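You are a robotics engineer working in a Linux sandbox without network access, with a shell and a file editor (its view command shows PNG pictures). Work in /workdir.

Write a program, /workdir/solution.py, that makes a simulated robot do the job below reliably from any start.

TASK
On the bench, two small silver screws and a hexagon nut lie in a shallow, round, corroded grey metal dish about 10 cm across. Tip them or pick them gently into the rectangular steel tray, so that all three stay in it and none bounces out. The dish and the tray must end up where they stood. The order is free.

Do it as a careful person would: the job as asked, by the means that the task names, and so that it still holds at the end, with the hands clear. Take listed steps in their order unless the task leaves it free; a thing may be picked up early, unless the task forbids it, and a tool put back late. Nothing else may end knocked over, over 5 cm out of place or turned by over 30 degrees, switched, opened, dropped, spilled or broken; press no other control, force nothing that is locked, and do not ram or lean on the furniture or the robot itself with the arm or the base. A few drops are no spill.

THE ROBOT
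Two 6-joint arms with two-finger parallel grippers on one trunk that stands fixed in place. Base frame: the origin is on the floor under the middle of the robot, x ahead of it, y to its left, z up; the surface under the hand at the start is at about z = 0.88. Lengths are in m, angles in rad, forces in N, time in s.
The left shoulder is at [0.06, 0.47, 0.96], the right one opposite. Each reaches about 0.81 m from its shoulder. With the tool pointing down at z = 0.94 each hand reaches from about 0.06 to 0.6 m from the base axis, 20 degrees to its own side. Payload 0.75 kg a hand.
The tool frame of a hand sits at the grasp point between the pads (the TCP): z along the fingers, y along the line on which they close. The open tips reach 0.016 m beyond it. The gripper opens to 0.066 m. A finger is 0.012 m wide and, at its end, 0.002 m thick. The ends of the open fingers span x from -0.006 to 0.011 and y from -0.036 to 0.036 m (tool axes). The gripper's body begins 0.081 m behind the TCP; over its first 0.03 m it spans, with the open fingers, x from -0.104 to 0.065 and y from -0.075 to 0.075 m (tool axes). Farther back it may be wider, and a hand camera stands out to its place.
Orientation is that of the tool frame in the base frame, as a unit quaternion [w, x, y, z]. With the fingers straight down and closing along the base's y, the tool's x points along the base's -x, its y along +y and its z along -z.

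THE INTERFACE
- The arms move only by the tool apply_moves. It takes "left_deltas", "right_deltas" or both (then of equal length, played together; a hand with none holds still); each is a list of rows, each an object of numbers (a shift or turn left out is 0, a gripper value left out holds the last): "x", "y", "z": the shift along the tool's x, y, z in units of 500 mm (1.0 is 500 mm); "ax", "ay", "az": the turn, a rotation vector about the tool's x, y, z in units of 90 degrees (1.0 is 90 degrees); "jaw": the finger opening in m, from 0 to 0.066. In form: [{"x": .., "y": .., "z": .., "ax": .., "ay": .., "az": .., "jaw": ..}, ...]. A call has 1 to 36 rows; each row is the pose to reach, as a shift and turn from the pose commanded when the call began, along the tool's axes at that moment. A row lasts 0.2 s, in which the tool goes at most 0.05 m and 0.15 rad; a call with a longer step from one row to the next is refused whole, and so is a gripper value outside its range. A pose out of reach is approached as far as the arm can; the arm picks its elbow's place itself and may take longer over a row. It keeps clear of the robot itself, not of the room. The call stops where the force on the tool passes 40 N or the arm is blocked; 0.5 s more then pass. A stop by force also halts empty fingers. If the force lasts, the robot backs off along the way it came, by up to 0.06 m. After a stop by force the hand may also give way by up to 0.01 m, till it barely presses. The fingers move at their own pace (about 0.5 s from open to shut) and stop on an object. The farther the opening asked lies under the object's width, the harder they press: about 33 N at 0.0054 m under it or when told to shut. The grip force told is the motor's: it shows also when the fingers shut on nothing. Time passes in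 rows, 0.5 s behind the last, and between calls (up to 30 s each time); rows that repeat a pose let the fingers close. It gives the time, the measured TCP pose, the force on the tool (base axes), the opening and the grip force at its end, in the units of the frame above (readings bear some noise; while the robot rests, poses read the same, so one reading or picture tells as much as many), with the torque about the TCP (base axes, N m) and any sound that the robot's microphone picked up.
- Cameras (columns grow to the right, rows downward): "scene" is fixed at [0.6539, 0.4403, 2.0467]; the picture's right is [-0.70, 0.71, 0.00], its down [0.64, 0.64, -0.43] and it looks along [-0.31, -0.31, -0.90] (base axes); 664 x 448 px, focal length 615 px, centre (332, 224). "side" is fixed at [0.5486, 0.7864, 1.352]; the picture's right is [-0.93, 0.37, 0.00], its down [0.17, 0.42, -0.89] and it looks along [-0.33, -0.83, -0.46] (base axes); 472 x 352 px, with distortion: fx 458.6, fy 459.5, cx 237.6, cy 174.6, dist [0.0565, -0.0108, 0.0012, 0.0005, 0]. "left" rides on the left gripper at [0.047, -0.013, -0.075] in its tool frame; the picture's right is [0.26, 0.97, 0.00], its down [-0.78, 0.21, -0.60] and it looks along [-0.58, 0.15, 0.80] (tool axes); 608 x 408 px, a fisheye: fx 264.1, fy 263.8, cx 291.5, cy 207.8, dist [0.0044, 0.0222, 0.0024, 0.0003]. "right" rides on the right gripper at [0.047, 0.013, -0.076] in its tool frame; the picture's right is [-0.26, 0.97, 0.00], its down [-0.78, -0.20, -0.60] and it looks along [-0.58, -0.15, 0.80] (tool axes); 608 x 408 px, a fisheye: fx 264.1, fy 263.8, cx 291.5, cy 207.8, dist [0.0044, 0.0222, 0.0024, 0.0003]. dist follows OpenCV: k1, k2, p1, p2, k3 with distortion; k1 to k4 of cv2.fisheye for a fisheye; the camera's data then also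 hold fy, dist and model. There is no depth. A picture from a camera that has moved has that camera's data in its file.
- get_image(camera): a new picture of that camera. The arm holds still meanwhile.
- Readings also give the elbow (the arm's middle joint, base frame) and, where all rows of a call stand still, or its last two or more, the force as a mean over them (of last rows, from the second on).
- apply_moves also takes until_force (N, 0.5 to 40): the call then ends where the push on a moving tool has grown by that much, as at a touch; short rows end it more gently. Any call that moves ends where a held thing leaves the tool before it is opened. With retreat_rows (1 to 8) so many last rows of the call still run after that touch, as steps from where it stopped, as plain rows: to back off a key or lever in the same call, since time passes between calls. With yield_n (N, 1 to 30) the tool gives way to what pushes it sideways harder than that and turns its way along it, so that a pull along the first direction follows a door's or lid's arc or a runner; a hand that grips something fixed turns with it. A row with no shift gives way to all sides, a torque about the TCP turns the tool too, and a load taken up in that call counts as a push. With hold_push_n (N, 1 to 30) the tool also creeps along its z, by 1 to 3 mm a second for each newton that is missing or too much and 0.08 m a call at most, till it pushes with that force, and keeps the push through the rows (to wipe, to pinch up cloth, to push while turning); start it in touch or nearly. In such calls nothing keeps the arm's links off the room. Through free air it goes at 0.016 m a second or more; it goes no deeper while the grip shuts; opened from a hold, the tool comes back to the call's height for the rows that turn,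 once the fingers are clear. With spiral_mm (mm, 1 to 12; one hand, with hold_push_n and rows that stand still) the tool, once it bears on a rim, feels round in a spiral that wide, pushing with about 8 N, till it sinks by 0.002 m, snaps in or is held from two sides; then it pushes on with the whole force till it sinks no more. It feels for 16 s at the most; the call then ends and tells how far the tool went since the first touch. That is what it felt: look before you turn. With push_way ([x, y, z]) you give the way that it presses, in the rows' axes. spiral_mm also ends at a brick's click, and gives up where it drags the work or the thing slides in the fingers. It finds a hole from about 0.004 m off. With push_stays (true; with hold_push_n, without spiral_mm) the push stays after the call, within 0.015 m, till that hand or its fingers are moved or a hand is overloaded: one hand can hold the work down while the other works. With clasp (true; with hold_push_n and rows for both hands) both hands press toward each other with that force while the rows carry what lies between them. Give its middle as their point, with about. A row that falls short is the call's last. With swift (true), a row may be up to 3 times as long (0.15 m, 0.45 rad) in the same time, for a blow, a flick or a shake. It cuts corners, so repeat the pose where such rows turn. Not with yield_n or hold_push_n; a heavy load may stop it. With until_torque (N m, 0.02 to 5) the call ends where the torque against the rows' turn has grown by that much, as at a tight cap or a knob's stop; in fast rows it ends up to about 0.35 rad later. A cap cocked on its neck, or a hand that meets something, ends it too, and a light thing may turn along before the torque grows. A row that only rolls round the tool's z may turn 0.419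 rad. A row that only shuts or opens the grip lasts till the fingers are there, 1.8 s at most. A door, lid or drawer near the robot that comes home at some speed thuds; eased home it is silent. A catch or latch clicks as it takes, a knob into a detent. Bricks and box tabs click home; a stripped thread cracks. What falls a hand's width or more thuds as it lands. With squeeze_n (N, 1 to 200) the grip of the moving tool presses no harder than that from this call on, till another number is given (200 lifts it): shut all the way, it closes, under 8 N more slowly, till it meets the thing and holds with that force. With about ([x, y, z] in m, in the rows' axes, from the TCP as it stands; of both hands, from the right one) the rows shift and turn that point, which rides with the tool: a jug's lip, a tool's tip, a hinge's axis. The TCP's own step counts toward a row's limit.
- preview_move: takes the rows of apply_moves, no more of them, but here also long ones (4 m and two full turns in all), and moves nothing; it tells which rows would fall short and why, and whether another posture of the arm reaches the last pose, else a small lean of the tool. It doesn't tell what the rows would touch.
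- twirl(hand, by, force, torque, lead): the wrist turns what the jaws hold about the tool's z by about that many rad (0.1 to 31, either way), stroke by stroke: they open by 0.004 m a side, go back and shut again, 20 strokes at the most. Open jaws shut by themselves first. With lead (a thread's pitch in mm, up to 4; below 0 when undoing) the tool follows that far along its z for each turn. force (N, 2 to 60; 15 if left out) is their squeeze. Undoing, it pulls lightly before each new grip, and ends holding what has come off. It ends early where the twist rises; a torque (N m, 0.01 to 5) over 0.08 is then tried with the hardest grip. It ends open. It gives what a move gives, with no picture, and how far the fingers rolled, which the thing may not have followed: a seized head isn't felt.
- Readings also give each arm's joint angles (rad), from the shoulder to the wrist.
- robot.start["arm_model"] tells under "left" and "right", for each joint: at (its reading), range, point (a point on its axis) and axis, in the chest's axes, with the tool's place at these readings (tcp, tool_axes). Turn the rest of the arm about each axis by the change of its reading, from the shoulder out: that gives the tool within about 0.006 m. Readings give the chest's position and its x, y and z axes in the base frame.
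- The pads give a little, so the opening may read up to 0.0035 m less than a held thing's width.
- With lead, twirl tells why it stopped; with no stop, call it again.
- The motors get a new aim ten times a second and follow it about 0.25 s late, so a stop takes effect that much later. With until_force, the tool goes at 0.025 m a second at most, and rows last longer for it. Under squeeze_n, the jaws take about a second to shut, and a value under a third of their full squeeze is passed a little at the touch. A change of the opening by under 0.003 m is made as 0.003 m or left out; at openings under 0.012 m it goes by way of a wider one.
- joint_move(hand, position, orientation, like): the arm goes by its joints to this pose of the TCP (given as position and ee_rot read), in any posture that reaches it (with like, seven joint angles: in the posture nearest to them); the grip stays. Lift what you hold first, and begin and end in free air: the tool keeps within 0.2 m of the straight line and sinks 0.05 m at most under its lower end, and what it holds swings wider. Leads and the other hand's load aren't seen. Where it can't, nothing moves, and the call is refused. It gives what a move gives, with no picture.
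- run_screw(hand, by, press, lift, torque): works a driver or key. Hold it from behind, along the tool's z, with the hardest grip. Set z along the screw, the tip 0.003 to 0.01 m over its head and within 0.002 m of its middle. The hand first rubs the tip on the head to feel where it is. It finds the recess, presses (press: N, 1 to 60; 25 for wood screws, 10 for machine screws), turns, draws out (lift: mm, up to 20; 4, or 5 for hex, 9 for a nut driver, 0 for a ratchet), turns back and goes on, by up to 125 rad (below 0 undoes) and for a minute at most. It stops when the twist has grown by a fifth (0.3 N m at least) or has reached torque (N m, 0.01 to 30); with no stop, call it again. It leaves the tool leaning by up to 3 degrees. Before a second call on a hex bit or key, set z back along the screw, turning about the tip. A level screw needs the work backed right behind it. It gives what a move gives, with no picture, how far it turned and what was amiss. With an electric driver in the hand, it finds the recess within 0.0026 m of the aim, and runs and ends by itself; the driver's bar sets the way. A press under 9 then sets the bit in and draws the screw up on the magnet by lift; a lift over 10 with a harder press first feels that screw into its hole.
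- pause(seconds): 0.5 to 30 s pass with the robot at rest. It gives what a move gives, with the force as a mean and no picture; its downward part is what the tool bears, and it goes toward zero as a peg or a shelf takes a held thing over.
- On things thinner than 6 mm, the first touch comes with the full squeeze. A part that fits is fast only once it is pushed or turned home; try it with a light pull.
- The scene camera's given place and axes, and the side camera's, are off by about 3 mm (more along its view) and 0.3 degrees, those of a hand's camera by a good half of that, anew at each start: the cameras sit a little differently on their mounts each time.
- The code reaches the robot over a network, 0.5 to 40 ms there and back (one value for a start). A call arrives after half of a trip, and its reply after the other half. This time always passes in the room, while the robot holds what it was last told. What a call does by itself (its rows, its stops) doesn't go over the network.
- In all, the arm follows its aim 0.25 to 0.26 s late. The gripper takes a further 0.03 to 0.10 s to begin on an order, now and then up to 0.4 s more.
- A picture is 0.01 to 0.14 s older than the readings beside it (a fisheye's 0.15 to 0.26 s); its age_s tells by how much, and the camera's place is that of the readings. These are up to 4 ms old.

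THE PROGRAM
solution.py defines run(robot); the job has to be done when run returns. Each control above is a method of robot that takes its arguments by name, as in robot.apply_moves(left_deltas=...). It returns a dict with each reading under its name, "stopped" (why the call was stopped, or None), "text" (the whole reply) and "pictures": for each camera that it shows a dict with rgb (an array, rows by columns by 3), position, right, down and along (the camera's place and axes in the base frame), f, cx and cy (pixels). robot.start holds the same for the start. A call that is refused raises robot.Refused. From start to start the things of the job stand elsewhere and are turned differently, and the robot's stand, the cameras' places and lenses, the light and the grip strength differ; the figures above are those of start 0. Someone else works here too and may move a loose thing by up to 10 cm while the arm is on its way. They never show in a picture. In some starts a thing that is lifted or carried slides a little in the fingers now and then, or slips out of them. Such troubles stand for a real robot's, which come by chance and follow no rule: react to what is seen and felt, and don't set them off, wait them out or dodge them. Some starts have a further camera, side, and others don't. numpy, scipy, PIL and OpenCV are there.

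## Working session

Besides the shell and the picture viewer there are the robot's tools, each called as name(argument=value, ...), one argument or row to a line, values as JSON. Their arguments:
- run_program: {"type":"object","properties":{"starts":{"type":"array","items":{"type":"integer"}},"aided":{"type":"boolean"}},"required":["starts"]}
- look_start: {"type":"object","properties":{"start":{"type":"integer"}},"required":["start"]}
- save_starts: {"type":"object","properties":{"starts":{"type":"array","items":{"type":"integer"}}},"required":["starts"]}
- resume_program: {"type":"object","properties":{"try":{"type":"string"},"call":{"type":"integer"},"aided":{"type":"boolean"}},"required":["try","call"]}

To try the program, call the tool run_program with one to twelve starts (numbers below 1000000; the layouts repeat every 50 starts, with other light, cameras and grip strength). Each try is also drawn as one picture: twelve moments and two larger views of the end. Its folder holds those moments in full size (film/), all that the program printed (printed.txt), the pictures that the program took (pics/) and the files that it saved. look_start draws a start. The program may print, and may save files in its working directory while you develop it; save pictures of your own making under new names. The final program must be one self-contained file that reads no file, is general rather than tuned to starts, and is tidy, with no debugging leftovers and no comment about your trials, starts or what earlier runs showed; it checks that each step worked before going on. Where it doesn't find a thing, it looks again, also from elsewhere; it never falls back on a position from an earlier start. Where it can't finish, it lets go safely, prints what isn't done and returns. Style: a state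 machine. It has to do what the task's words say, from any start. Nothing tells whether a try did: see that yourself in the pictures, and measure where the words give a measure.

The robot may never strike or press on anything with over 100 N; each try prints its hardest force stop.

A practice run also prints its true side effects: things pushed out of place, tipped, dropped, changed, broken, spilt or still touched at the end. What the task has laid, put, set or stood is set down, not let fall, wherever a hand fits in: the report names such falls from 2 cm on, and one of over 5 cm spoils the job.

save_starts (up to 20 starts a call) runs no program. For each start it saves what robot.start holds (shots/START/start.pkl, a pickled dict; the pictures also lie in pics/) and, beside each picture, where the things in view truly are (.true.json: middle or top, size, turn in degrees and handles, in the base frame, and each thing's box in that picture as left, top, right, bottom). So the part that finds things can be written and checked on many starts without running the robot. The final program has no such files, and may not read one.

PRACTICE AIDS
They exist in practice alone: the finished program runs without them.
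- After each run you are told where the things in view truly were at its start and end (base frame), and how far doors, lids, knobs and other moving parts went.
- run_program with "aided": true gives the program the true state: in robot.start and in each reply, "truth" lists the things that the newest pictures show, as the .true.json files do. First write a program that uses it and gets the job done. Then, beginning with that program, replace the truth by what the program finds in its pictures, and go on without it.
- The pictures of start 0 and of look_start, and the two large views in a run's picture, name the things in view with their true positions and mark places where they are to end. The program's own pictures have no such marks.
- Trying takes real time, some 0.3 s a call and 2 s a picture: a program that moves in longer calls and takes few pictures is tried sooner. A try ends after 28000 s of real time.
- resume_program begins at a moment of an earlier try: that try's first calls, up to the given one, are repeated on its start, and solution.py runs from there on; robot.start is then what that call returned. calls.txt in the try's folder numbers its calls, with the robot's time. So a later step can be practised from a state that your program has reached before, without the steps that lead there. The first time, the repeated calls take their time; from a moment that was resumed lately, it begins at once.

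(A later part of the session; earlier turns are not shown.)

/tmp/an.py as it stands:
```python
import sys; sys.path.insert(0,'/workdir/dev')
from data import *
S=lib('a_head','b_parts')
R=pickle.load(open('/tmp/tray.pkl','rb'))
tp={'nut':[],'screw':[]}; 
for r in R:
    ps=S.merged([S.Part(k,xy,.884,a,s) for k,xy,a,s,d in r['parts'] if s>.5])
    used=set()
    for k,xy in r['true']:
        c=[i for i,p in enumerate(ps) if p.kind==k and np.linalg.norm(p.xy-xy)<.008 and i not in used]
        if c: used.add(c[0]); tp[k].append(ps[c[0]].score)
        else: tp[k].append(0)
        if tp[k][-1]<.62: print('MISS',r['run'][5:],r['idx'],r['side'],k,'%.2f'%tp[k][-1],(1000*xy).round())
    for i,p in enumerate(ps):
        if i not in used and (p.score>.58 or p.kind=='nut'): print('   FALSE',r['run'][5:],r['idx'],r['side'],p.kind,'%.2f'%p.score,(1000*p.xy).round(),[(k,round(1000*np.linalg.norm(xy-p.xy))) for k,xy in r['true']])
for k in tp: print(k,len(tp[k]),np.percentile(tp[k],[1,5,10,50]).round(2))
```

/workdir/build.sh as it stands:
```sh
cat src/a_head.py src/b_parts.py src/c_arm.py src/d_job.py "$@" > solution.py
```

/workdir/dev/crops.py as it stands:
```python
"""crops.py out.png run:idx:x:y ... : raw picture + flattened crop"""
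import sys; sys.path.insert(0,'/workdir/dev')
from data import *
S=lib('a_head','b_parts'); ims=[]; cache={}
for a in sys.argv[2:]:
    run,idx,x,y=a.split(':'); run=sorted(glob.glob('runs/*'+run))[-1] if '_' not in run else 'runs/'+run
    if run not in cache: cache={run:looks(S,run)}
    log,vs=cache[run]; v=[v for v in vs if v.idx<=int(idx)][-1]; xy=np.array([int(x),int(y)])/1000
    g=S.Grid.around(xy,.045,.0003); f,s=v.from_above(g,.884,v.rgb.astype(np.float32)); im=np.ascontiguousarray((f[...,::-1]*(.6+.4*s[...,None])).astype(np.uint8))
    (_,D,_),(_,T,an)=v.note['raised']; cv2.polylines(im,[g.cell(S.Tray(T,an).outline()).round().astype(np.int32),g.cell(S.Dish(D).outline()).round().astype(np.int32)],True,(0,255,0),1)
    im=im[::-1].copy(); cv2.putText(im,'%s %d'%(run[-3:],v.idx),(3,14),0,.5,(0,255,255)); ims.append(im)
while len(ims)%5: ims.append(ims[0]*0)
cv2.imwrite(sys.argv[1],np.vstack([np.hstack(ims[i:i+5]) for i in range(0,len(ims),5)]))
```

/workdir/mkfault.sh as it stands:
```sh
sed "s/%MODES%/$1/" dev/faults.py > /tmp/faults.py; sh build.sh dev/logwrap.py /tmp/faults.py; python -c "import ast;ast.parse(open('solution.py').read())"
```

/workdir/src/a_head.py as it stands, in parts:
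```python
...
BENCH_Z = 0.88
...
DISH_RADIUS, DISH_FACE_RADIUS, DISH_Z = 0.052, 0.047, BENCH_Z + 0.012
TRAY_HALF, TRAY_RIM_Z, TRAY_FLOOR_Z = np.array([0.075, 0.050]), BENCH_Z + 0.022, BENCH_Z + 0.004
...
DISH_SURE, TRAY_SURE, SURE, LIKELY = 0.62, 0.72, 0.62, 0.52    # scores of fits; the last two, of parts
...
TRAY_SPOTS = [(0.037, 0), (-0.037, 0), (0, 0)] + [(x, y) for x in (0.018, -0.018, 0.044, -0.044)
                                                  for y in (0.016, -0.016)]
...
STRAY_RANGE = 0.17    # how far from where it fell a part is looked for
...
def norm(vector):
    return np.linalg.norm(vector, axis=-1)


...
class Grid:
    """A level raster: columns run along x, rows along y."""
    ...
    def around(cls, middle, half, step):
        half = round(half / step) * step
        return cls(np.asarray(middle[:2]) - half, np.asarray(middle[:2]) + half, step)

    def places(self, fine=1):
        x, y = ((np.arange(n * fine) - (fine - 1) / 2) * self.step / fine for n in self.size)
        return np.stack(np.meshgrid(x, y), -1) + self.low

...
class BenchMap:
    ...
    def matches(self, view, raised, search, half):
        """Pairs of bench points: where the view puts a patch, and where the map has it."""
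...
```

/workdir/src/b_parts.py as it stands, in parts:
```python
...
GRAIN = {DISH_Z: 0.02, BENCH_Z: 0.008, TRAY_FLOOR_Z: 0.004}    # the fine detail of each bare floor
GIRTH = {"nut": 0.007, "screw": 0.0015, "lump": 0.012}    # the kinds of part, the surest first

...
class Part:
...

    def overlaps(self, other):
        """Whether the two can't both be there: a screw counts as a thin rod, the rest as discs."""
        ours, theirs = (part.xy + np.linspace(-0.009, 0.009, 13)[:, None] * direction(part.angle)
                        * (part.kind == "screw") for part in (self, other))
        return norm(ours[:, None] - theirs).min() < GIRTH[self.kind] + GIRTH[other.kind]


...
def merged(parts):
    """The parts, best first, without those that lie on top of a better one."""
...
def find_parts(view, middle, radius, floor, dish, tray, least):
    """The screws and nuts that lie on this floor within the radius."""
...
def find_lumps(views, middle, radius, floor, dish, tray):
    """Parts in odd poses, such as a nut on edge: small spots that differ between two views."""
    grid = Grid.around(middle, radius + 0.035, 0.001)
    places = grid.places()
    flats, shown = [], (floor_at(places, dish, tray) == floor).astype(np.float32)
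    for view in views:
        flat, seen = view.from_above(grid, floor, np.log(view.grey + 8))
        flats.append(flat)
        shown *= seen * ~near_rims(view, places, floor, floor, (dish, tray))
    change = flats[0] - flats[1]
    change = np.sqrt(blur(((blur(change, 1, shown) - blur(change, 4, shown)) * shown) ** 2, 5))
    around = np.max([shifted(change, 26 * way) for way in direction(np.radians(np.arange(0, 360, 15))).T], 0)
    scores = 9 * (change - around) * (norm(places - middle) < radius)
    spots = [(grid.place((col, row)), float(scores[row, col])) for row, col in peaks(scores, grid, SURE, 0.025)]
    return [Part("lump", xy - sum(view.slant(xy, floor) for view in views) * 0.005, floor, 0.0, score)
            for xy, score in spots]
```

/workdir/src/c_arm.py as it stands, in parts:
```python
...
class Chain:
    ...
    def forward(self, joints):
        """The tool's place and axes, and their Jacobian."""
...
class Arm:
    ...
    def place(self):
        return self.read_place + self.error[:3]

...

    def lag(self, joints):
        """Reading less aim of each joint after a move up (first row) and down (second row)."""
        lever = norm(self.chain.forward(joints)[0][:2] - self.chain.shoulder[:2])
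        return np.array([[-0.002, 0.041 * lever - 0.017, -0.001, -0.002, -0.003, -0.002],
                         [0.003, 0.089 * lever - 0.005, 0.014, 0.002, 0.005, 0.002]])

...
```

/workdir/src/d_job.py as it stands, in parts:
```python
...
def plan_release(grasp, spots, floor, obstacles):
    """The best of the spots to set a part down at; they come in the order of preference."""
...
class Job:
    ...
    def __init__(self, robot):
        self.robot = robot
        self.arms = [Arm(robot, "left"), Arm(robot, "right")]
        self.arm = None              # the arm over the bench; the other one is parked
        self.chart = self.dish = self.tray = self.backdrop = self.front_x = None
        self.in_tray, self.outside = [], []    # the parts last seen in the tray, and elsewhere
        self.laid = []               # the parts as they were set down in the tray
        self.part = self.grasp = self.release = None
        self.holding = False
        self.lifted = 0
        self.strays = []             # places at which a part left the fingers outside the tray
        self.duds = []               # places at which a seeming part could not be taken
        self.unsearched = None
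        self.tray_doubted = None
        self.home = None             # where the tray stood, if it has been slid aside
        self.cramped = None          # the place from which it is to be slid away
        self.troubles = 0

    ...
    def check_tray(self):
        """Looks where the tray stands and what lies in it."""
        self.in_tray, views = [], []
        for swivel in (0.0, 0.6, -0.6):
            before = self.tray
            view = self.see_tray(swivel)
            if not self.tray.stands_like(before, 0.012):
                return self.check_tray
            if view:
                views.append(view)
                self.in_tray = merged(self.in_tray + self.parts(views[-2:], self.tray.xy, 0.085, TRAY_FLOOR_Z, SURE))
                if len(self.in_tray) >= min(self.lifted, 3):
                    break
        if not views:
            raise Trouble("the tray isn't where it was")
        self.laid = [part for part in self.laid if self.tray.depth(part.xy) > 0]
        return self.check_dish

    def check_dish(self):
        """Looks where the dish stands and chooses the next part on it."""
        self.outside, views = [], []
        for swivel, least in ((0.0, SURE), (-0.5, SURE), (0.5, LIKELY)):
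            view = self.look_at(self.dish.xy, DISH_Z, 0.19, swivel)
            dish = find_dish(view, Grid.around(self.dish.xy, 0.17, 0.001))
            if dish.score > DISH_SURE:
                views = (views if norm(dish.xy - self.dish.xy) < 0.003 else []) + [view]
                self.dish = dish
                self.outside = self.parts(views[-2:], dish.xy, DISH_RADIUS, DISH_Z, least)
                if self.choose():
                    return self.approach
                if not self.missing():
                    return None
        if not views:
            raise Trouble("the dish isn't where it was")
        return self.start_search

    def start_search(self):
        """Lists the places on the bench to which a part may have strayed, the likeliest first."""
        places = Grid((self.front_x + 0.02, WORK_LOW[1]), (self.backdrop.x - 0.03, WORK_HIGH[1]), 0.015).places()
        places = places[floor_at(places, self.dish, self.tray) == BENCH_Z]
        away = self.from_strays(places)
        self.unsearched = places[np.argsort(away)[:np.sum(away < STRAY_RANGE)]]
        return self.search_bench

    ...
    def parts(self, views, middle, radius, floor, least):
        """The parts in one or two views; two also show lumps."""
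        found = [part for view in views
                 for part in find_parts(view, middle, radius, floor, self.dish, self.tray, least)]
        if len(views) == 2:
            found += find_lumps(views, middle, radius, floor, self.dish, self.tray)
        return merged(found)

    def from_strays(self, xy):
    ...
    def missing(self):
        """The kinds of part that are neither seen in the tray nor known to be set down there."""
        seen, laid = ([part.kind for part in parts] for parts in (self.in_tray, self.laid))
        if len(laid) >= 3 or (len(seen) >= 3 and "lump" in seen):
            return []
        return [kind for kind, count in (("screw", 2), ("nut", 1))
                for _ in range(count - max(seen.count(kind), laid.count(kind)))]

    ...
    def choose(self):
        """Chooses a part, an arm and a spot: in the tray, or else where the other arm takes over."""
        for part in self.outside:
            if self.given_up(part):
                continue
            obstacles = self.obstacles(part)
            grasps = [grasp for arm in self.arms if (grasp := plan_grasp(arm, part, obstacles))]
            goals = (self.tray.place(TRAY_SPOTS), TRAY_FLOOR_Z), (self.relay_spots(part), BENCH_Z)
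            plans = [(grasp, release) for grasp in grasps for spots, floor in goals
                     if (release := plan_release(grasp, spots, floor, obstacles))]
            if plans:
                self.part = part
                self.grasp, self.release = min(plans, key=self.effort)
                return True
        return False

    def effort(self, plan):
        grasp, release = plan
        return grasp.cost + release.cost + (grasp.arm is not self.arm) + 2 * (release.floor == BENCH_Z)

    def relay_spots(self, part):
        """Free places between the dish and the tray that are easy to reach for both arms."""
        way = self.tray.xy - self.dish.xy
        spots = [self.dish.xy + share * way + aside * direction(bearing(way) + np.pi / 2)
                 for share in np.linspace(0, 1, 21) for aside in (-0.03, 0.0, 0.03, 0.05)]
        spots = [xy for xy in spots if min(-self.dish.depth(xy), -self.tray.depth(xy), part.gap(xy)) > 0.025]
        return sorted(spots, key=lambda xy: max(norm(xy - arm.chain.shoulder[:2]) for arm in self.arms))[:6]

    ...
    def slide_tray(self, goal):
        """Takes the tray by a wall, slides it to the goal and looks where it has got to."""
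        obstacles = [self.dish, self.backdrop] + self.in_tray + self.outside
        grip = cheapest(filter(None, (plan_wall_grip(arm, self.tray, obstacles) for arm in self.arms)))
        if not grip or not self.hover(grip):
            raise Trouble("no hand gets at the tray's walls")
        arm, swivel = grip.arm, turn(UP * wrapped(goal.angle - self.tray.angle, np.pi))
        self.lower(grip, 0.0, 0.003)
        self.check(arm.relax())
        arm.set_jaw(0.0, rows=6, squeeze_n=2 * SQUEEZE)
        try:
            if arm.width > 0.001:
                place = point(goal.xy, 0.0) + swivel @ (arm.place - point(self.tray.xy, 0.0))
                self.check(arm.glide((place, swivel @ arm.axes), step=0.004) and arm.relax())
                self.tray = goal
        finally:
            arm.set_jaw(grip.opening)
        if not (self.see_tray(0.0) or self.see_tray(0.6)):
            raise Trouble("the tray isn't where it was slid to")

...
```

```bash
cd /workdir && cp -r src old/src_013 && python - <<'E'
import re
def sub(f,a,b):
    s=open(f).read(); assert s.count(a)==1,(f,a,s.count(a)); open(f,'w').write(s.replace(a,b))
sub('src/b_parts.py','GIRTH = {"nut": 0.007,','GIRTH = {"nut": 0.010,')
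sub('src/b_parts.py','''    def overlaps(self, other):''','''    def matches(self, other):
        return self.kind == other.kind and norm(self.xy - other.xy) < 0.008

    def overlaps(self, other):''')
sub('src/d_job.py','''        """Looks where the tray stands and what lies in it."""
        self.in_tray, views = [], []
''','''        """Looks where the tray stands and what lies in it.  Glare deceives, so one sighting isn't enough."""
        self.in_tray, views, sighted = [], [], list(self.laid)
''')
sub('src/d_job.py','''                self.in_tray = merged(self.in_tray + self.parts(views[-2:], self.tray.xy, 0.085, TRAY_FLOOR_Z, SURE))
                if len''','''                area = self.tray.xy, 0.085, TRAY_FLOOR_Z, self.dish, self.tray
                found = find_parts(view, *area, SURE)
                agreed = [part for part in found if any(map(part.matches, sighted))]
                self.in_tray = merged(self.in_tray + agreed + find_lumps(views[-2:], *area))
                sighted += found
                if len''')
sub('src/b_parts.py','''    grid = Grid.around(middle, radius + 0.035, 0.001)
''','''    if len(views) < 2:
        return []
    grid = Grid.around(middle, radius + 0.035, 0.001)
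''')
sub('src/d_job.py','''        found = [part for view in views
                 for part in find_parts(view, middle, radius, floor, self.dish, self.tray, least)]
        if len(views) == 2:
            found += find_lumps(views, middle, radius, floor, self.dish, self.tray)
        return merged(found)
''','''        area = middle, radius, floor, self.dish, self.tray
        return merged([part for view in views for part in find_parts(view, *area, least)] + find_lumps(views, *area))
''')
sub('src/d_job.py','''                if not self.missing():
                    return None
        if not views:''','''                if not self.missing():
                    return self.start_search if self.strays and len(self.laid) < 3 else None
        if not views:''')
sub('src/d_job.py','''        self.unsearched = places[np.argsort(away)[:np.sum(away < STRAY_RANGE)]]
''','''        reach = STRAY_RANGE if self.missing() else STRAY_RANGE / 3
        self.unsearched = places[np.argsort(away)[:np.sum(away < reach)]]
''')
sub('src/d_job.py','''            self.duds = []
            if self.strays and not self.home:''','''            if not self.missing():
                return None
            self.duds = []
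            if self.strays and not self.home:''')
sub('src/d_job.py','+ 2 * (release.floor == BENCH_Z)','+ 1.3 * (release.floor == BENCH_Z)')
E
python /tmp/an.py | grep -v start112; sh mkfault.sh "['wall']"
```

```text
MISS 009_start75 78 left screw 0.59 [421. 346.]
MISS 009_start75 81 left screw 0.00 [430. 345.]
MISS 009_start75 81 left screw 0.00 [421. 346.]
   FALSE 009_start75 81 left screw 0.67 [429. 336.] [('screw', 9), ('screw', 12), ('nut', 24)]
MISS 009_start75 84 left screw 0.00 [421. 346.]
MISS 009_start75 709 left screw 0.00 [430. 345.]
MISS 009_start75 709 left screw 0.00 [421. 346.]
   FALSE 009_start75 709 left screw 0.69 [428. 335.] [('screw', 10), ('screw', 13), ('nut', 23)]
MISS 009_start75 712 left screw 0.00 [430. 345.]
MISS 009_start75 712 left screw 0.00 [421. 346.]
   FALSE 009_start75 712 left screw 0.68 [429. 336.] [('screw', 9), ('screw', 12), ('nut', 23)]
MISS 012_start117 244 left nut 0.00 [366. 182.]
   FALSE 012_start117 244 left screw 0.61 [366. 181.] [('screw', 44), ('nut', 1)]
MISS 012_start117 247 left nut 0.00 [366. 182.]
   FALSE 012_start117 247 left screw 0.61 [366. 184.] [('screw', 44), ('nut', 2)]
MISS 012_start117 250 left nut 0.00 [368. 182.]
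   FALSE 012_start117 250 left screw 0.67 [368. 184.] [('screw', 43), ('nut', 2)]
MISS 012_start117 315 left nut 0.61 [312. 158.]
MISS 012_start117 356 left nut 0.52 [312. 158.]
MISS 013_start118 229 right screw 0.57 [402.  99.]
MISS 013_start118 229 right screw 0.00 [438. 111.]
   FALSE 013_start118 229 right nut 0.53 [430.  98.] [('screw', 28), ('screw', 15), ('nut', 65)]
nut 268 [0.   0.   0.68 0.78]
screw 347 [0.   0.73 0.79 0.91]
```

run_program(
  starts=[118,123,126,127,128,129],
  aided=true,
)

```text
start 118: the program ran to its end; ended at 476 s after 233 calls; force stops 0; side effects: none; picture: runs/014_start118/film.png
truly, at the start (base frame, m): loose screw middle [0.437, -0.003, 0.896], turned -90.0 degrees; steel parts tray middle [0.401, 0.108, 0.891], turned 172.0 degrees; loose screw middle [0.418, -0.057, 0.896], turned 129.0 degrees; large nut middle [0.455, -0.04, 0.896], turned -90.0 degrees; corroded end plate middle [0.43, -0.03, 0.886], turned -90.0 degrees; fitted regulator middle [0.591, 0.25, 1.022], turned -90.0 degrees; shaft nut middle [0.615, 0.03, 1.026], turned -70.0 degrees; ribbed pulley middle [0.615, 0.03, 1.017], turned -70.0 degrees; pulley-up alternator middle [0.615, 0.03, 0.956], turned -70.0 degrees; upper right drawer middle [0.391, -0.198, 0.736], slid to 0.0 (shut 0.0, open 0.32); bright rotor middle [0.613, -0.11, 0.929], turned -90.0 degrees; clean alternator middle [0.62, 0.25, 0.956], turned -90.0 degrees; rusty rotor middle [0.613, -0.23, 0.929], turned -90.0 degrees; upper middle drawer middle [0.391, 0.327, 0.736], slid to 0.0 (shut 0.0, open 0.32)
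truly, at the end (base frame, m): loose screw middle [0.403, 0.107, 0.888], turned -52.0 degrees; steel parts tray middle [0.403, 0.107, 0.891], turned 172.0 degrees; loose screw middle [0.44, 0.105, 0.888], turned 155.0 degrees; large nut middle [0.366, 0.11, 0.888], turned 144.0 degrees; black screwdriver middle [0.413, 0.694, 0.892], turned -35.0 degrees; T-handle wrench middle [0.389, 0.837, 0.887], turned -90.0 degrees; sealed white parts bag middle [0.508, 0.663, 0.904]; cross-peen hammer middle [0.31, 0.865, 0.894], turned -102.0 degrees; red case latch middle [0.581, 0.824, 0.909], turned to 0.0 degrees (shut 0.0, open 80.0); vice handle middle [0.66, -0.615, 0.942], turned to 2160.0 degrees (shut 0.0, open 6480.0); flat clear wrapper middle [0.544, 0.862, 0.881], its own corners [[0.511, 0.929, 0.881], [0.494, 0.806, 0.88], [0.578, 0.794, 0.881], [0.595, 0.918, 0.881]], 100% lying open; vice jaw middle [0.66, -0.528, 0.958], slid to 0.03 (shut 0.0, open 0.09)
truly, parts that move: upper right drawer slides from 0 (shut) to 320 (open) mm: 0 at the start, 0 to 0 on the way, 0 at the end; upper middle drawer slides from 0 (shut) to 320 (open) mm: 0 at the start, 0 to 0 on the way, 0 at the end; vice handle turns from 0 (shut) to 6480 (open) degrees: 2160 at the start, 2160 to 2160 on the way, 2160 at the end; vice jaw slides from 0 (shut) to 90 (open) mm: 30 at the start, 30 to 30 on the way, 30 at the end; red case latch turns from 0 (shut) to 80 (open) degrees: 0 at the start, 0 to 0 on the way, 0 at the end; lower right drawer slides from 0 (shut) to 320 (open) mm: 0 at the start, 0 to 0 on the way, 0 at the end; lower middle drawer slides from 0 (shut) to 320 (open) mm: 0 at the start, 0 to 0 on the way, 0 at the end
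The mode is wall 0
The drop at [0.431 0.048 0.921]
The nut slipped out of the fingers.
The drop at [0.44  0.047 0.921]
The screw slipped out of the fingers.
The slide 405 112 172 to 405 147 172 got 404 146 172
The slide 404 146 172 to 405 112 172 got 406 111 172
Done: both screws and the nut lie in the tray.

start 123: the program ran to its end; ended at 587 s after 291 calls; force stops 0; side effects: none; picture: runs/014_start123/film.png
truly, at the start (base frame, m): loose screw middle [0.437, -0.053, 0.896], turned -90.0 degrees; steel parts tray middle [0.386, 0.134, 0.891], turned 94.0 degrees; loose screw middle [0.418, -0.107, 0.896], turned 129.0 degrees; large nut middle [0.455, -0.09, 0.896], turned -90.0 degrees; corroded end plate middle [0.43, -0.08, 0.886], turned -90.0 degrees; fitted regulator middle [0.591, 0.2, 1.022], turned -90.0 degrees; regulator screw middle [0.601, 0.176, 1.009], turned -90.0 degrees; shaft nut middle [0.615, -0.02, 1.026], turned -70.0 degrees; ribbed pulley middle [0.615, -0.02, 1.017], turned -70.0 degrees; bright rotor middle [0.613, -0.16, 0.929], turned -90.0 degrees; regulator screw middle [0.601, 0.223, 1.009], turned -90.0 degrees; rusty rotor middle [0.613, -0.28, 0.929], turned -90.0 degrees; pulley-up alternator middle [0.615, -0.02, 0.956], turned -70.0 degrees; upper right drawer middle [0.391, -0.248, 0.736], slid to 0.0 (shut 0.0, open 0.32); clean alternator middle [0.62, 0.2, 0.956], turned -90.0 degrees; upper middle drawer middle [0.391, 0.277, 0.736], slid to 0.0 (shut 0.0, open 0.32)
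truly, at the end (base frame, m): loose screw middle [0.389, 0.138, 0.888], turned -69.0 degrees; steel parts tray middle [0.389, 0.135, 0.891], turned 95.0 degrees; loose screw middle [0.381, 0.182, 0.888], turned -158.0 degrees; large nut middle [0.39, 0.101, 0.888], turned -63.0 degrees; black screwdriver middle [0.413, 0.644, 0.892], turned -35.0 degrees; sealed white parts bag middle [0.508, 0.613, 0.904]; flat clear wrapper middle [0.544, 0.812, 0.881], its own corners [[0.511, 0.879, 0.881], [0.494, 0.756, 0.88], [0.578, 0.744, 0.881], [0.595, 0.868, 0.881]], 100% lying open; vice jaw middle [0.66, -0.578, 0.958], slid to 0.03 (shut 0.0, open 0.09); vice handle middle [0.66, -0.665, 0.942], turned to 2160.0 degrees (shut 0.0, open 6480.0)
truly, parts that move: upper right drawer slides from 0 (shut) to 320 (open) mm: 0 at the start, 0 to 0 on the way, 0 at the end; upper middle drawer slides from 0 (shut) to 320 (open) mm: 0 at the start, 0 to 0 on the way, 0 at the end; vice jaw slides from 0 (shut) to 90 (open) mm: 30 at the start, 30 to 30 on the way, 30 at the end; vice handle turns from 0 (shut) to 6480 (open) degrees: 2160 at the start, 2160 to 2160 on the way, 2160 at the end; lower middle drawer slides from 0 (shut) to 320 (open) mm: 0 at the start, 0 to 0 on the way, 0 at the end; lower right drawer slides from 0 (shut) to 320 (open) mm: 0 at the start, 0 to 0 on the way, 0 at the end
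The mode is wall 1
The drop at [0.421 0.055 0.924]
The screw slipped out of the fingers.
The slide 386 136 95 to 386 171 95 got 386 171 95
The drop at [0.412 0.089 0.922]
The screw slipped out of the fingers.
The slide 386 171 95 to 386 136 95 got 387 138 95
Done: both screws and the nut lie in the tray.

start 126: the program ran to its end; ended at 372 s after 181 calls; force stops 0; side effects: none; picture: runs/014_start126/film.png
truly, at the start (base frame, m): loose screw middle [0.437, -0.003, 0.896], turned -90.0 degrees; steel parts tray middle [0.336, 0.16, 0.891], turned -91.0 degrees; loose screw middle [0.418, -0.057, 0.896], turned 129.0 degrees; large nut middle [0.455, -0.04, 0.896], turned -90.0 degrees; corroded end plate middle [0.43, -0.03, 0.886], turned -90.0 degrees; fitted regulator middle [0.591, 0.25, 1.022], turned -90.0 degrees; shaft nut middle [0.615, 0.03, 1.026], turned -70.0 degrees; ribbed pulley middle [0.615, 0.03, 1.017], turned -70.0 degrees; pulley-up alternator middle [0.615, 0.03, 0.956], turned -70.0 degrees; upper right drawer middle [0.391, -0.198, 0.736], slid to 0.0 (shut 0.0, open 0.32); bright rotor middle [0.613, -0.11, 0.929], turned -90.0 degrees; rusty rotor middle [0.613, -0.23, 0.929], turned -90.0 degrees; clean alternator middle [0.62, 0.25, 0.956], turned -90.0 degrees; upper middle drawer middle [0.391, 0.327, 0.736], slid to 0.0 (shut 0.0, open 0.32)
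truly, at the end (base frame, m): loose screw middle [0.337, 0.162, 0.888], turned -68.0 degrees; steel parts tray middle [0.336, 0.16, 0.891], turned -91.0 degrees; loose screw middle [0.345, 0.196, 0.888], turned 100.0 degrees; large nut middle [0.336, 0.124, 0.888], turned -67.0 degrees; vice handle middle [0.66, -0.615, 0.942], turned to 2160.0 degrees (shut 0.0, open 6480.0); vice jaw middle [0.66, -0.528, 0.958], slid to 0.03 (shut 0.0, open 0.09)
truly, parts that move: upper right drawer slides from 0 (shut) to 320 (open) mm: 0 at the start, 0 to 0 on the way, 0 at the end; upper middle drawer slides from 0 (shut) to 320 (open) mm: 0 at the start, 0 to 0 on the way, 0 at the end; vice handle turns from 0 (shut) to 6480 (open) degrees: 2160 at the start, 2160 to 2160 on the way, 2160 at the end; vice jaw slides from 0 (shut) to 90 (open) mm: 30 at the start, 30 to 30 on the way, 30 at the end; lower right drawer slides from 0 (shut) to 320 (open) mm: 0 at the start, 0 to 0 on the way, 0 at the end; lower middle drawer slides from 0 (shut) to 320 (open) mm: 0 at the start, 0 to 0 on the way, 0 at the end; red case latch turns from 0 (shut) to 80 (open) degrees: 0 at the start, 0 to 0 on the way, 0 at the end
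The mode is wall 1
The drop at [0.347 0.075 0.921]
The screw slipped out of the fingers.
The drop at [0.437 0.02  0.916]
The screw slipped out of the fingers.
Done: both screws and the nut lie in the tray.

start 127: the program ran to its end; ended at 1517 s after 810 calls; force stops 0; side effects: none; picture: runs/014_start127/film.png
truly, at the start (base frame, m): loose screw middle [0.437, -0.003, 0.896], turned -90.0 degrees; steel parts tray middle [0.343, 0.198, 0.891], turned -67.0 degrees; loose screw middle [0.418, -0.057, 0.896], turned 129.0 degrees; large nut middle [0.455, -0.04, 0.896], turned -90.0 degrees; corroded end plate middle [0.43, -0.03, 0.886], turned -90.0 degrees; fitted regulator middle [0.591, 0.25, 1.022], turned -90.0 degrees; regulator screw middle [0.601, 0.226, 1.009], turned -90.0 degrees; regulator screw middle [0.601, 0.273, 1.009], turned -90.0 degrees; shaft nut middle [0.615, 0.03, 1.026], turned -70.0 degrees; ribbed pulley middle [0.615, 0.03, 1.017], turned -70.0 degrees; clean alternator middle [0.62, 0.25, 0.956], turned -90.0 degrees; pulley-up alternator middle [0.615, 0.03, 0.956], turned -70.0 degrees; bright rotor middle [0.613, -0.11, 0.929], turned -90.0 degrees; upper right drawer middle [0.391, -0.198, 0.736], slid to 0.0 (shut 0.0, open 0.32); upper middle drawer middle [0.391, 0.327, 0.736], slid to 0.0 (shut 0.0, open 0.32); rusty rotor middle [0.613, -0.23, 0.929], turned -90.0 degrees
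truly, at the end (base frame, m): loose screw middle [0.361, 0.168, 0.888], turned -68.0 degrees; steel parts tray middle [0.344, 0.2, 0.891], turned -67.0 degrees; loose screw middle [0.36, 0.018, 0.884], turned -80.0 degrees; large nut middle [0.331, 0.235, 0.888], turned -57.0 degrees; sealed white parts bag middle [0.508, 0.663, 0.904]; vice handle middle [0.66, -0.616, 0.942], turned to 2160.0 degrees (shut 0.0, open 6480.0)
truly, parts that move: upper right drawer slides from 0 (shut) to 320 (open) mm: 0 at the start, 0 to 0 on the way, 0 at the end; upper middle drawer slides from 0 (shut) to 320 (open) mm: 0 at the start, 0 to 0 on the way, 0 at the end; vice handle turns from 0 (shut) to 6480 (open) degrees: 2160 at the start, 2160 to 2160 on the way, 2160 at the end; lower right drawer slides from 0 (shut) to 320 (open) mm: 0 at the start, 0 to 0 on the way, 0 at the end; lower middle drawer slides from 0 (shut) to 320 (open) mm: 0 at the start, 0 to 0 on the way, 0 at the end
The mode is wall 0
The drop at [0.392 0.015 0.922]
The nut slipped out of the fingers.
The drop at [0.374 0.124 0.919]
The screw slipped out of the fingers.
The slide 337 198 112 to 320 228 112 got 323 229 112
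STOP 341 apply_moves stopped in row 5 (left hand): the held thing left the tool; the commanded pose is now the measured one
The screw slipped out of the fingers.
The slide 323 229 112 to 337 198 112 got 340 199 112
Not done: a screw isn't seen in the tray.

start 128: the program ran to its end; ended at 241 s after 117 calls; force stops 0; side effects: none; picture: runs/014_start128/film.png
truly, at the start (base frame, m): loose screw middle [0.437, -0.003, 0.896], turned -90.0 degrees; steel parts tray middle [0.393, 0.175, 0.891], turned -147.0 degrees; loose screw middle [0.418, -0.057, 0.896], turned 129.0 degrees; large nut middle [0.455, -0.04, 0.896], turned -90.0 degrees; corroded end plate middle [0.43, -0.03, 0.886], turned -90.0 degrees; fitted regulator middle [0.591, 0.25, 1.022], turned -90.0 degrees; shaft nut middle [0.615, 0.03, 1.026], turned -70.0 degrees; ribbed pulley middle [0.615, 0.03, 1.017], turned -70.0 degrees; bright rotor middle [0.613, -0.11, 0.929], turned -90.0 degrees; pulley-up alternator middle [0.615, 0.03, 0.956], turned -70.0 degrees; upper right drawer middle [0.391, -0.198, 0.736], slid to 0.0 (shut 0.0, open 0.32); clean alternator middle [0.62, 0.25, 0.956], turned -90.0 degrees; rusty rotor middle [0.613, -0.23, 0.929], turned -90.0 degrees; upper middle drawer middle [0.391, 0.327, 0.736], slid to 0.0 (shut 0.0, open 0.32)
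truly, at the end (base frame, m): loose screw middle [0.363, 0.157, 0.888], turned -33.0 degrees; steel parts tray middle [0.393, 0.175, 0.891], turned -147.0 degrees; loose screw middle [0.393, 0.175, 0.888], turned 157.0 degrees; large nut middle [0.423, 0.195, 0.888], turned -37.0 degrees; vice handle middle [0.66, -0.616, 0.942], turned to 2160.0 degrees (shut 0.0, open 6480.0); vice jaw middle [0.66, -0.528, 0.958], slid to 0.03 (shut 0.0, open 0.09)
truly, parts that move: upper right drawer slides from 0 (shut) to 320 (open) mm: 0 at the start, 0 to 0 on the way, 0 at the end; upper middle drawer slides from 0 (shut) to 320 (open) mm: 0 at the start, 0 to 0 on the way, 0 at the end; vice handle turns from 0 (shut) to 6480 (open) degrees: 2160 at the start, 2160 to 2160 on the way, 2160 at the end; vice jaw slides from 0 (shut) to 90 (open) mm: 30 at the start, 30 to 30 on the way, 30 at the end; lower right drawer slides from 0 (shut) to 320 (open) mm: 0 at the start, 0 to 0 on the way, 0 at the end; lower middle drawer slides from 0 (shut) to 320 (open) mm: 0 at the start, 0 to 0 on the way, 0 at the end
The mode is wall 2
The drop at [0.401 0.028 0.922]
The screw slipped out of the fingers.
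Done: both screws and the nut lie in the tray.

start 129: the program ran to its end; ended at 397 s after 180 calls; force stops 0; side effects: none; picture: runs/014_start129/film.png
truly, at the start (base frame, m): loose screw middle [0.487, 0.047, 0.896], turned -90.0 degrees; steel parts tray middle [0.42, 0.306, 0.891], turned 136.0 degrees; loose screw middle [0.468, -0.007, 0.896], turned 129.0 degrees; large nut middle [0.505, 0.01, 0.896], turned -90.0 degrees; corroded end plate middle [0.48, 0.02, 0.886], turned -90.0 degrees; fitted regulator middle [0.641, 0.3, 1.022], turned -90.0 degrees; regulator screw middle [0.651, 0.276, 1.009], turned -90.0 degrees; regulator screw middle [0.651, 0.323, 1.009], turned -90.0 degrees; shaft nut middle [0.665, 0.08, 1.026], turned -70.0 degrees; ribbed pulley middle [0.665, 0.08, 1.017], turned -70.0 degrees; upper right drawer middle [0.441, -0.148, 0.736], slid to 0.0 (shut 0.0, open 0.32); pulley-up alternator middle [0.665, 0.08, 0.956], turned -70.0 degrees; clean alternator middle [0.67, 0.3, 0.956], turned -90.0 degrees; bright rotor middle [0.663, -0.06, 0.929], turned -90.0 degrees; upper middle drawer middle [0.441, 0.377, 0.736], slid to 0.0 (shut 0.0, open 0.32); rusty rotor middle [0.663, -0.18, 0.929], turned -90.0 degrees
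truly, at the end (base frame, m): loose screw middle [0.391, 0.337, 0.888], turned -123.0 degrees; steel parts tray middle [0.42, 0.306, 0.891], turned 136.0 degrees; loose screw middle [0.425, 0.3, 0.888], turned -26.0 degrees; large nut middle [0.445, 0.281, 0.888], turned -85.0 degrees; black screwdriver middle [0.463, 0.744, 0.892], turned -35.0 degrees
truly, parts that move: upper right drawer slides from 0 (shut) to 320 (open) mm: 0 at the start, 0 to 0 on the way, 0 at the end; upper middle drawer slides from 0 (shut) to 320 (open) mm: 0 at the start, 0 to 0 on the way, 0 at the end; lower middle drawer slides from 0 (shut) to 320 (open) mm: 0 at the start, 0 to 0 on the way, 0 at the end; lower right drawer slides from 0 (shut) to 320 (open) mm: 0 at the start, 0 to 0 on the way, 0 at the end
The mode is wall 1
STOP 41 apply_moves stopped in row 6 (left hand): the held thing left the tool; the commanded pose is now the measured one
The drop at [0.44  0.223 0.929]
The screw slipped out of the fingers.
The drop at [0.475 0.08  0.921]
The screw slipped out of the fingers.
STOP 143 apply_moves stopped in row 14 (left hand): the held thing left the tool; the commanded pose is now the measured one
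The screw slipped out of the fingers.
Done: both screws and the nut lie in the tray.
```

```bash
cd /workdir && cut -c1-170 runs/014_start127/out.txt | sed -n '28,140p'
```

```text
109 search_bench -> approach nut(391 22) 0.82 | left nut 0.82 ang 20 open 34 tilt 30 cost 0.18 rel 0.884 cost 0.12
112 approach -> pick | left nut 0.83 ang 20 open 34 tilt 30 cost 0.18 rel 0.884 cost 0.12
   lowered in 2 calls [-0.6  0.5  1.7]
117 pick -> carry width 0.0209 tipz 0.9179
120 carry -> set_down width 0.0209 tipz 0.9189
   lowered in 2 calls [0.9 0.5 1.7]
124 set_down -> check_tray
133 check_tray -> check_dish 337 198 0.98 nut 0.83 screw 0.90
142 check_dish -> start_search 
142 start_search -> search_bench
148 search_bench -> search_bench 
154 search_bench -> search_bench 
166 search_bench -> search_bench 
172 search_bench -> search_bench 
178 search_bench -> search_bench 
184 search_bench -> search_bench 
190 search_bench -> search_bench 
196 search_bench -> search_bench 
202 search_bench -> search_bench 
208 search_bench -> search_bench 
214 search_bench -> search_bench 
220 search_bench -> search_bench 
226 search_bench -> search_bench 
232 search_bench -> search_bench 
238 search_bench -> search_bench 
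244 search_bench -> search_bench 
250 search_bench -> search_bench 
256 search_bench -> search_bench 
256 search_bench -> make_room 
   lowered in 2 calls [ 0.6  0.4 -0.8]
The slide 337 198 112 to 320 228 112 got 323 229 112
270 make_room -> check_tray
279 check_tray -> check_dish 323 229 0.96 nut 0.82 screw 0.90
288 check_dish -> start_search 
288 start_search -> search_bench
294 search_bench -> search_bench 
306 search_bench -> approach screw(382 129) 0.94 | left screw 0.94 ang 36 open 34 tilt 30 cost 0.06 rel 0.880 cost 0.00
309 approach -> pick | left screw 0.96 ang 40 open 34 tilt 30 cost 0.03 rel 0.880 cost 0.00
   lowered in 2 calls [0.9 0.8 1.9]
314 pick -> carry width 0.0217 tipz 0.9188
317 carry -> set_down width 0.0217 tipz 0.9208
   lowered in 2 calls [0.4 0.9 1.7]
321 set_down -> start_search
321 start_search -> search_bench
333 search_bench -> approach screw(356 16) 0.96 | left screw 0.96 ang 32 open 34 tilt 30 cost 0.01 rel 0.880 cost 0.00
336 approach -> pick | left screw 0.97 ang 36 open 34 tilt 30 cost 0.03 rel 0.880 cost 0.00
   lowered in 2 calls [ 0.2 -0.1  1.8]
STOP 341 apply_moves stopped in row 5 (left hand): the held thing left the tool; the commanded pose is now the measured one
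The screw slipped out of the fingers.
353 check_tray -> check_dish 323 229 0.96 nut 0.86 screw 0.93
362 check_dish -> start_search 
362 start_search -> search_bench
374 search_bench -> approach screw(353 21) 0.92 | left screw 0.92 ang 60 open 34 tilt 30 cost 0.23 rel 0.880 cost 0.00
377 approach -> pick | left screw 0.93 ang 64 open 34 tilt 30 cost 0.27 rel 0.880 cost 0.00
   lowered in 2 calls [-0.2  0.8  1.3]
382 pick -> carry width 0.0217 tipz 0.9183
385 carry -> set_down width 0.0217 tipz 0.9227
   lowered in 2 calls [-0.1 -0.4  1.4]
389 set_down -> start_search
389 start_search -> search_bench
401 search_bench -> approach screw(334 68) 0.95 | left screw 0.95 ang 36 open 34 tilt 30 cost 0.01 rel 0.880 cost 0.00
404 approach -> pick | left screw 0.96 ang 38 open 34 tilt 30 cost 0.03 rel 0.880 cost 0.00
   lowered in 2 calls [ 0.2 -0.   1.6]
409 pick -> carry width 0.0217 tipz 0.9188
412 carry -> set_down width 0.0217 tipz 0.9218
   lowered in 2 calls [-0.  -0.4  3.1]
416 set_down -> start_search
416 start_search -> search_bench
428 search_bench -> approach screw(355 14) 0.96 | left screw 0.96 ang 32 open 34 tilt 30 cost 0.01 rel 0.880 cost 0.00
431 approach -> pick | left screw 0.97 ang 38 open 34 tilt 30 cost 0.04 rel 0.880 cost 0.00
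   lowered in 2 calls [-0.   0.4  1.8]
436 pick -> carry width 0.0217 tipz 0.9195
439 carry -> set_down width 0.0217 tipz 0.9212
   lowered in 2 calls [-0.5  0.6  2.6]
443 set_down -> start_search
443 start_search -> search_bench
455 search_bench -> approach screw(340 56) 0.96 | left screw 0.96 ang 32 open 34 tilt 30 cost 0.02 rel 0.880 cost 0.00
458 approach -> pick | left screw 0.96 ang 36 open 34 tilt 30 cost 0.02 rel 0.880 cost 0.00
   lowered in 2 calls [-1.5 -0.5  1.8]
463 pick -> carry width 0.0217 tipz 0.9190
466 carry -> set_down width 0.0217 tipz 0.9204
   lowered in 2 calls [0.6 1.1 2.7]
470 set_down -> start_search
470 start_search -> search_bench
482 search_bench -> approach screw(358 15) 0.96 | left screw 0.96 ang 30 open 34 tilt 30 cost 0.03 rel 0.880 cost 0.00
485 approach -> pick | left screw 0.98 ang 34 open 34 tilt 30 cost 0.01 rel 0.880 cost 0.00
   lowered in 2 calls [0.  0.2 2.1]
490 pick -> carry width 0.0217 tipz 0.9192
493 carry -> set_down width 0.0217 tipz 0.9187
   lowered in 2 calls [1.7 0.1 3. ]
497 set_down -> start_search
497 start_search -> search_bench
509 search_bench -> approach screw(342 55) 0.96 | left screw 0.96 ang 34 open 34 tilt 30 cost 0.00 rel 0.880 cost 0.00
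512 approach -> pick | left screw 0.97 ang 36 open 34 tilt 30 cost 0.02 rel 0.880 cost 0.00
   lowered in 2 calls [ 0.4 -0.8  1.7]
517 pick -> carry width 0.0220 tipz 0.9194
520 carry -> set_down width 0.0220 tipz 0.9201
   lowered in 2 calls [0.4 0.2 2.8]
524 set_down -> start_search
524 start_search -> search_bench
536 search_bench -> approach screw(355 16) 0.95 | left screw 0.95 ang 30 open 34 tilt 30 cost 0.03 rel 0.880 cost 0.00
539 approach -> pick | left screw 0.96 ang 34 open 34 tilt 30 cost 0.01 rel 0.880 cost 0.00
   lowered in 2 calls [0.8 0.8 1.8]
544 pick -> carry width 0.0217 tipz 0.9195
547 carry -> set_down width 0.0217 tipz 0.9185
   lowered in 2 calls [-0.4 -0.5  2. ]
551 set_down -> start_search
551 start_search -> search_bench
563 search_bench -> approach screw(340 54) 0.96 | left screw 0.96 ang 32 open 34 tilt 30 cost 0.02 rel 0.880 cost 0.00
566 approach -> pick | left screw 0.97 ang 36 open 34 tilt 30 cost 0.02 rel 0.880 cost 0.00
   lowered in 2 calls [0.6 0.4 2. ]
571 pick -> carry width 0.0217 tipz 0.9198
574 carry -> set_down width 0.0217 tipz 0.9205
```

```bash
cd /workdir && python - <<'E'
def sub(f,a,b):
    s=open(f).read(); assert s.count(a)==1,(f,a,s.count(a)); open(f,'w').write(s.replace(a,b))
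sub('src/d_job.py','''            grasps = [grasp for arm in self.arms if (grasp := plan_grasp(arm, part, obstacles))]
            goals = (self.tray.place(TRAY_SPOTS), TRAY_FLOOR_Z), (self.relay_spots(part), BENCH_Z)
            plans = [(grasp, release) for grasp in grasps for spots, floor in goals
                     if (release := plan_release(grasp, spots, floor, obstacles))]
            if plans:
''','''            plans = []
            for grasp in filter(None, (plan_grasp(arm, part, obstacles) for arm in self.arms)):
                releases = [plan_release(grasp, self.tray.place(TRAY_SPOTS), TRAY_FLOOR_Z, obstacles)]
                if grasp.arm is max(self.arms, key=lambda arm: arm.distance_to(self.tray.xy)):
                    releases.append(plan_release(grasp, self.relay_spots(part), BENCH_Z, obstacles))
                plans += [(grasp, release) for release in releases if release]
            if plans:
''')
sub('src/d_job.py','''        return grasp.cost + release.cost + (grasp.arm is not self.arm) + 1.3 * (release.floor == BENCH_Z)
''','''        detour = 0.0 if release.floor == TRAY_FLOOR_Z else 1.3 if grasp.floor == DISH_Z else 100.0
        return grasp.cost + release.cost + (grasp.arm is not self.arm) + detour
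''')
sub('src/d_job.py','max(norm(xy - arm.chain.shoulder[:2]) for arm in self.arms)','max(arm.distance_to(xy) for arm in self.arms)')
sub('src/d_job.py','''                self.tray = goal
''','''                for part in self.laid + self.in_tray:
                    part.xy = part.xy + goal.xy - self.tray.xy
                self.tray = goal
''')
sub('src/c_arm.py','''    def lag(self, joints):''','''    def distance_to(self, xy):
        return norm(xy - self.chain.shoulder[:2])

    def lag(self, joints):''')
sub('src/c_arm.py','lever = norm(self.chain.forward(joints)[0][:2] - self.chain.shoulder[:2])','lever = self.distance_to(self.chain.forward(joints)[0][:2])')
E
sed -n 1,27p runs/014_start127/out.txt | cut -c1-150; python dev/crops.py /tmp/a.png 014_start127:145:382:129 014_start127:148:382:129 014_start127:160:382:129 014_start127:163:382:129 014_start127:166:382:129; sh mkfault.sh "['lump','head','shank']"
```

```text
The mode is wall 0
3 survey -> check_tray dish 426 -32 0.95 tray 339 196 112 0.98
7 check_tray -> check_dish 339 198 0.96 
10 check_dish -> approach nut(450 -42) 0.79 screw(414 -60) 0.92 screw(433 -5) 0.90 | left nut 0.79 ang 0 open 34 tilt 33 cost 0.38 rel 0.884 cost 0.13
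13 approach -> pick | left nut 0.79 ang 0 open 34 tilt 30 cost 0.33 rel 0.884 cost 0.13
   lowered in 2 calls [-0.2 -0.2  1.2]
18 pick -> carry width 0.0209 tipz 0.9169
The drop at [0.392 0.015 0.922]
The nut slipped out of the fingers.
32 check_tray -> check_dish 339 198 0.95 
35 check_dish -> approach screw(433 -5) 0.91 screw(413 -60) 0.90 | left screw 0.91 ang 20 open 34 tilt 30 cost 0.16 rel 0.884 cost 0.08
38 approach -> pick | left screw 0.93 ang 24 open 34 tilt 30 cost 0.12 rel 0.884 cost 0.08
   lowered in 4 calls [ 0.2 -0.1  1.7]
45 pick -> carry width 0.0217 tipz 0.9202
48 carry -> set_down width 0.0217 tipz 0.9170
   lowered in 2 calls [1.1 1.  1.5]
52 set_down -> check_tray
61 check_tray -> check_dish 339 198 0.95 screw 0.90
64 check_dish -> approach screw(414 -61) 0.89 | left screw 0.89 ang 22 open 34 tilt 30 cost 0.10 rel 0.884 cost 0.12
67 approach -> pick | left screw 0.92 ang 22 open 34 tilt 30 cost 0.10 rel 0.884 cost 0.12
   lowered in 4 calls [-0.5  0.2  1.1]
74 pick -> carry width 0.0217 tipz 0.9183
The drop at [0.374 0.124 0.919]
The screw slipped out of the fingers.
88 check_tray -> check_dish 337 198 0.97 screw 0.91
97 check_dish -> start_search 
97 start_search -> search_bench
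```

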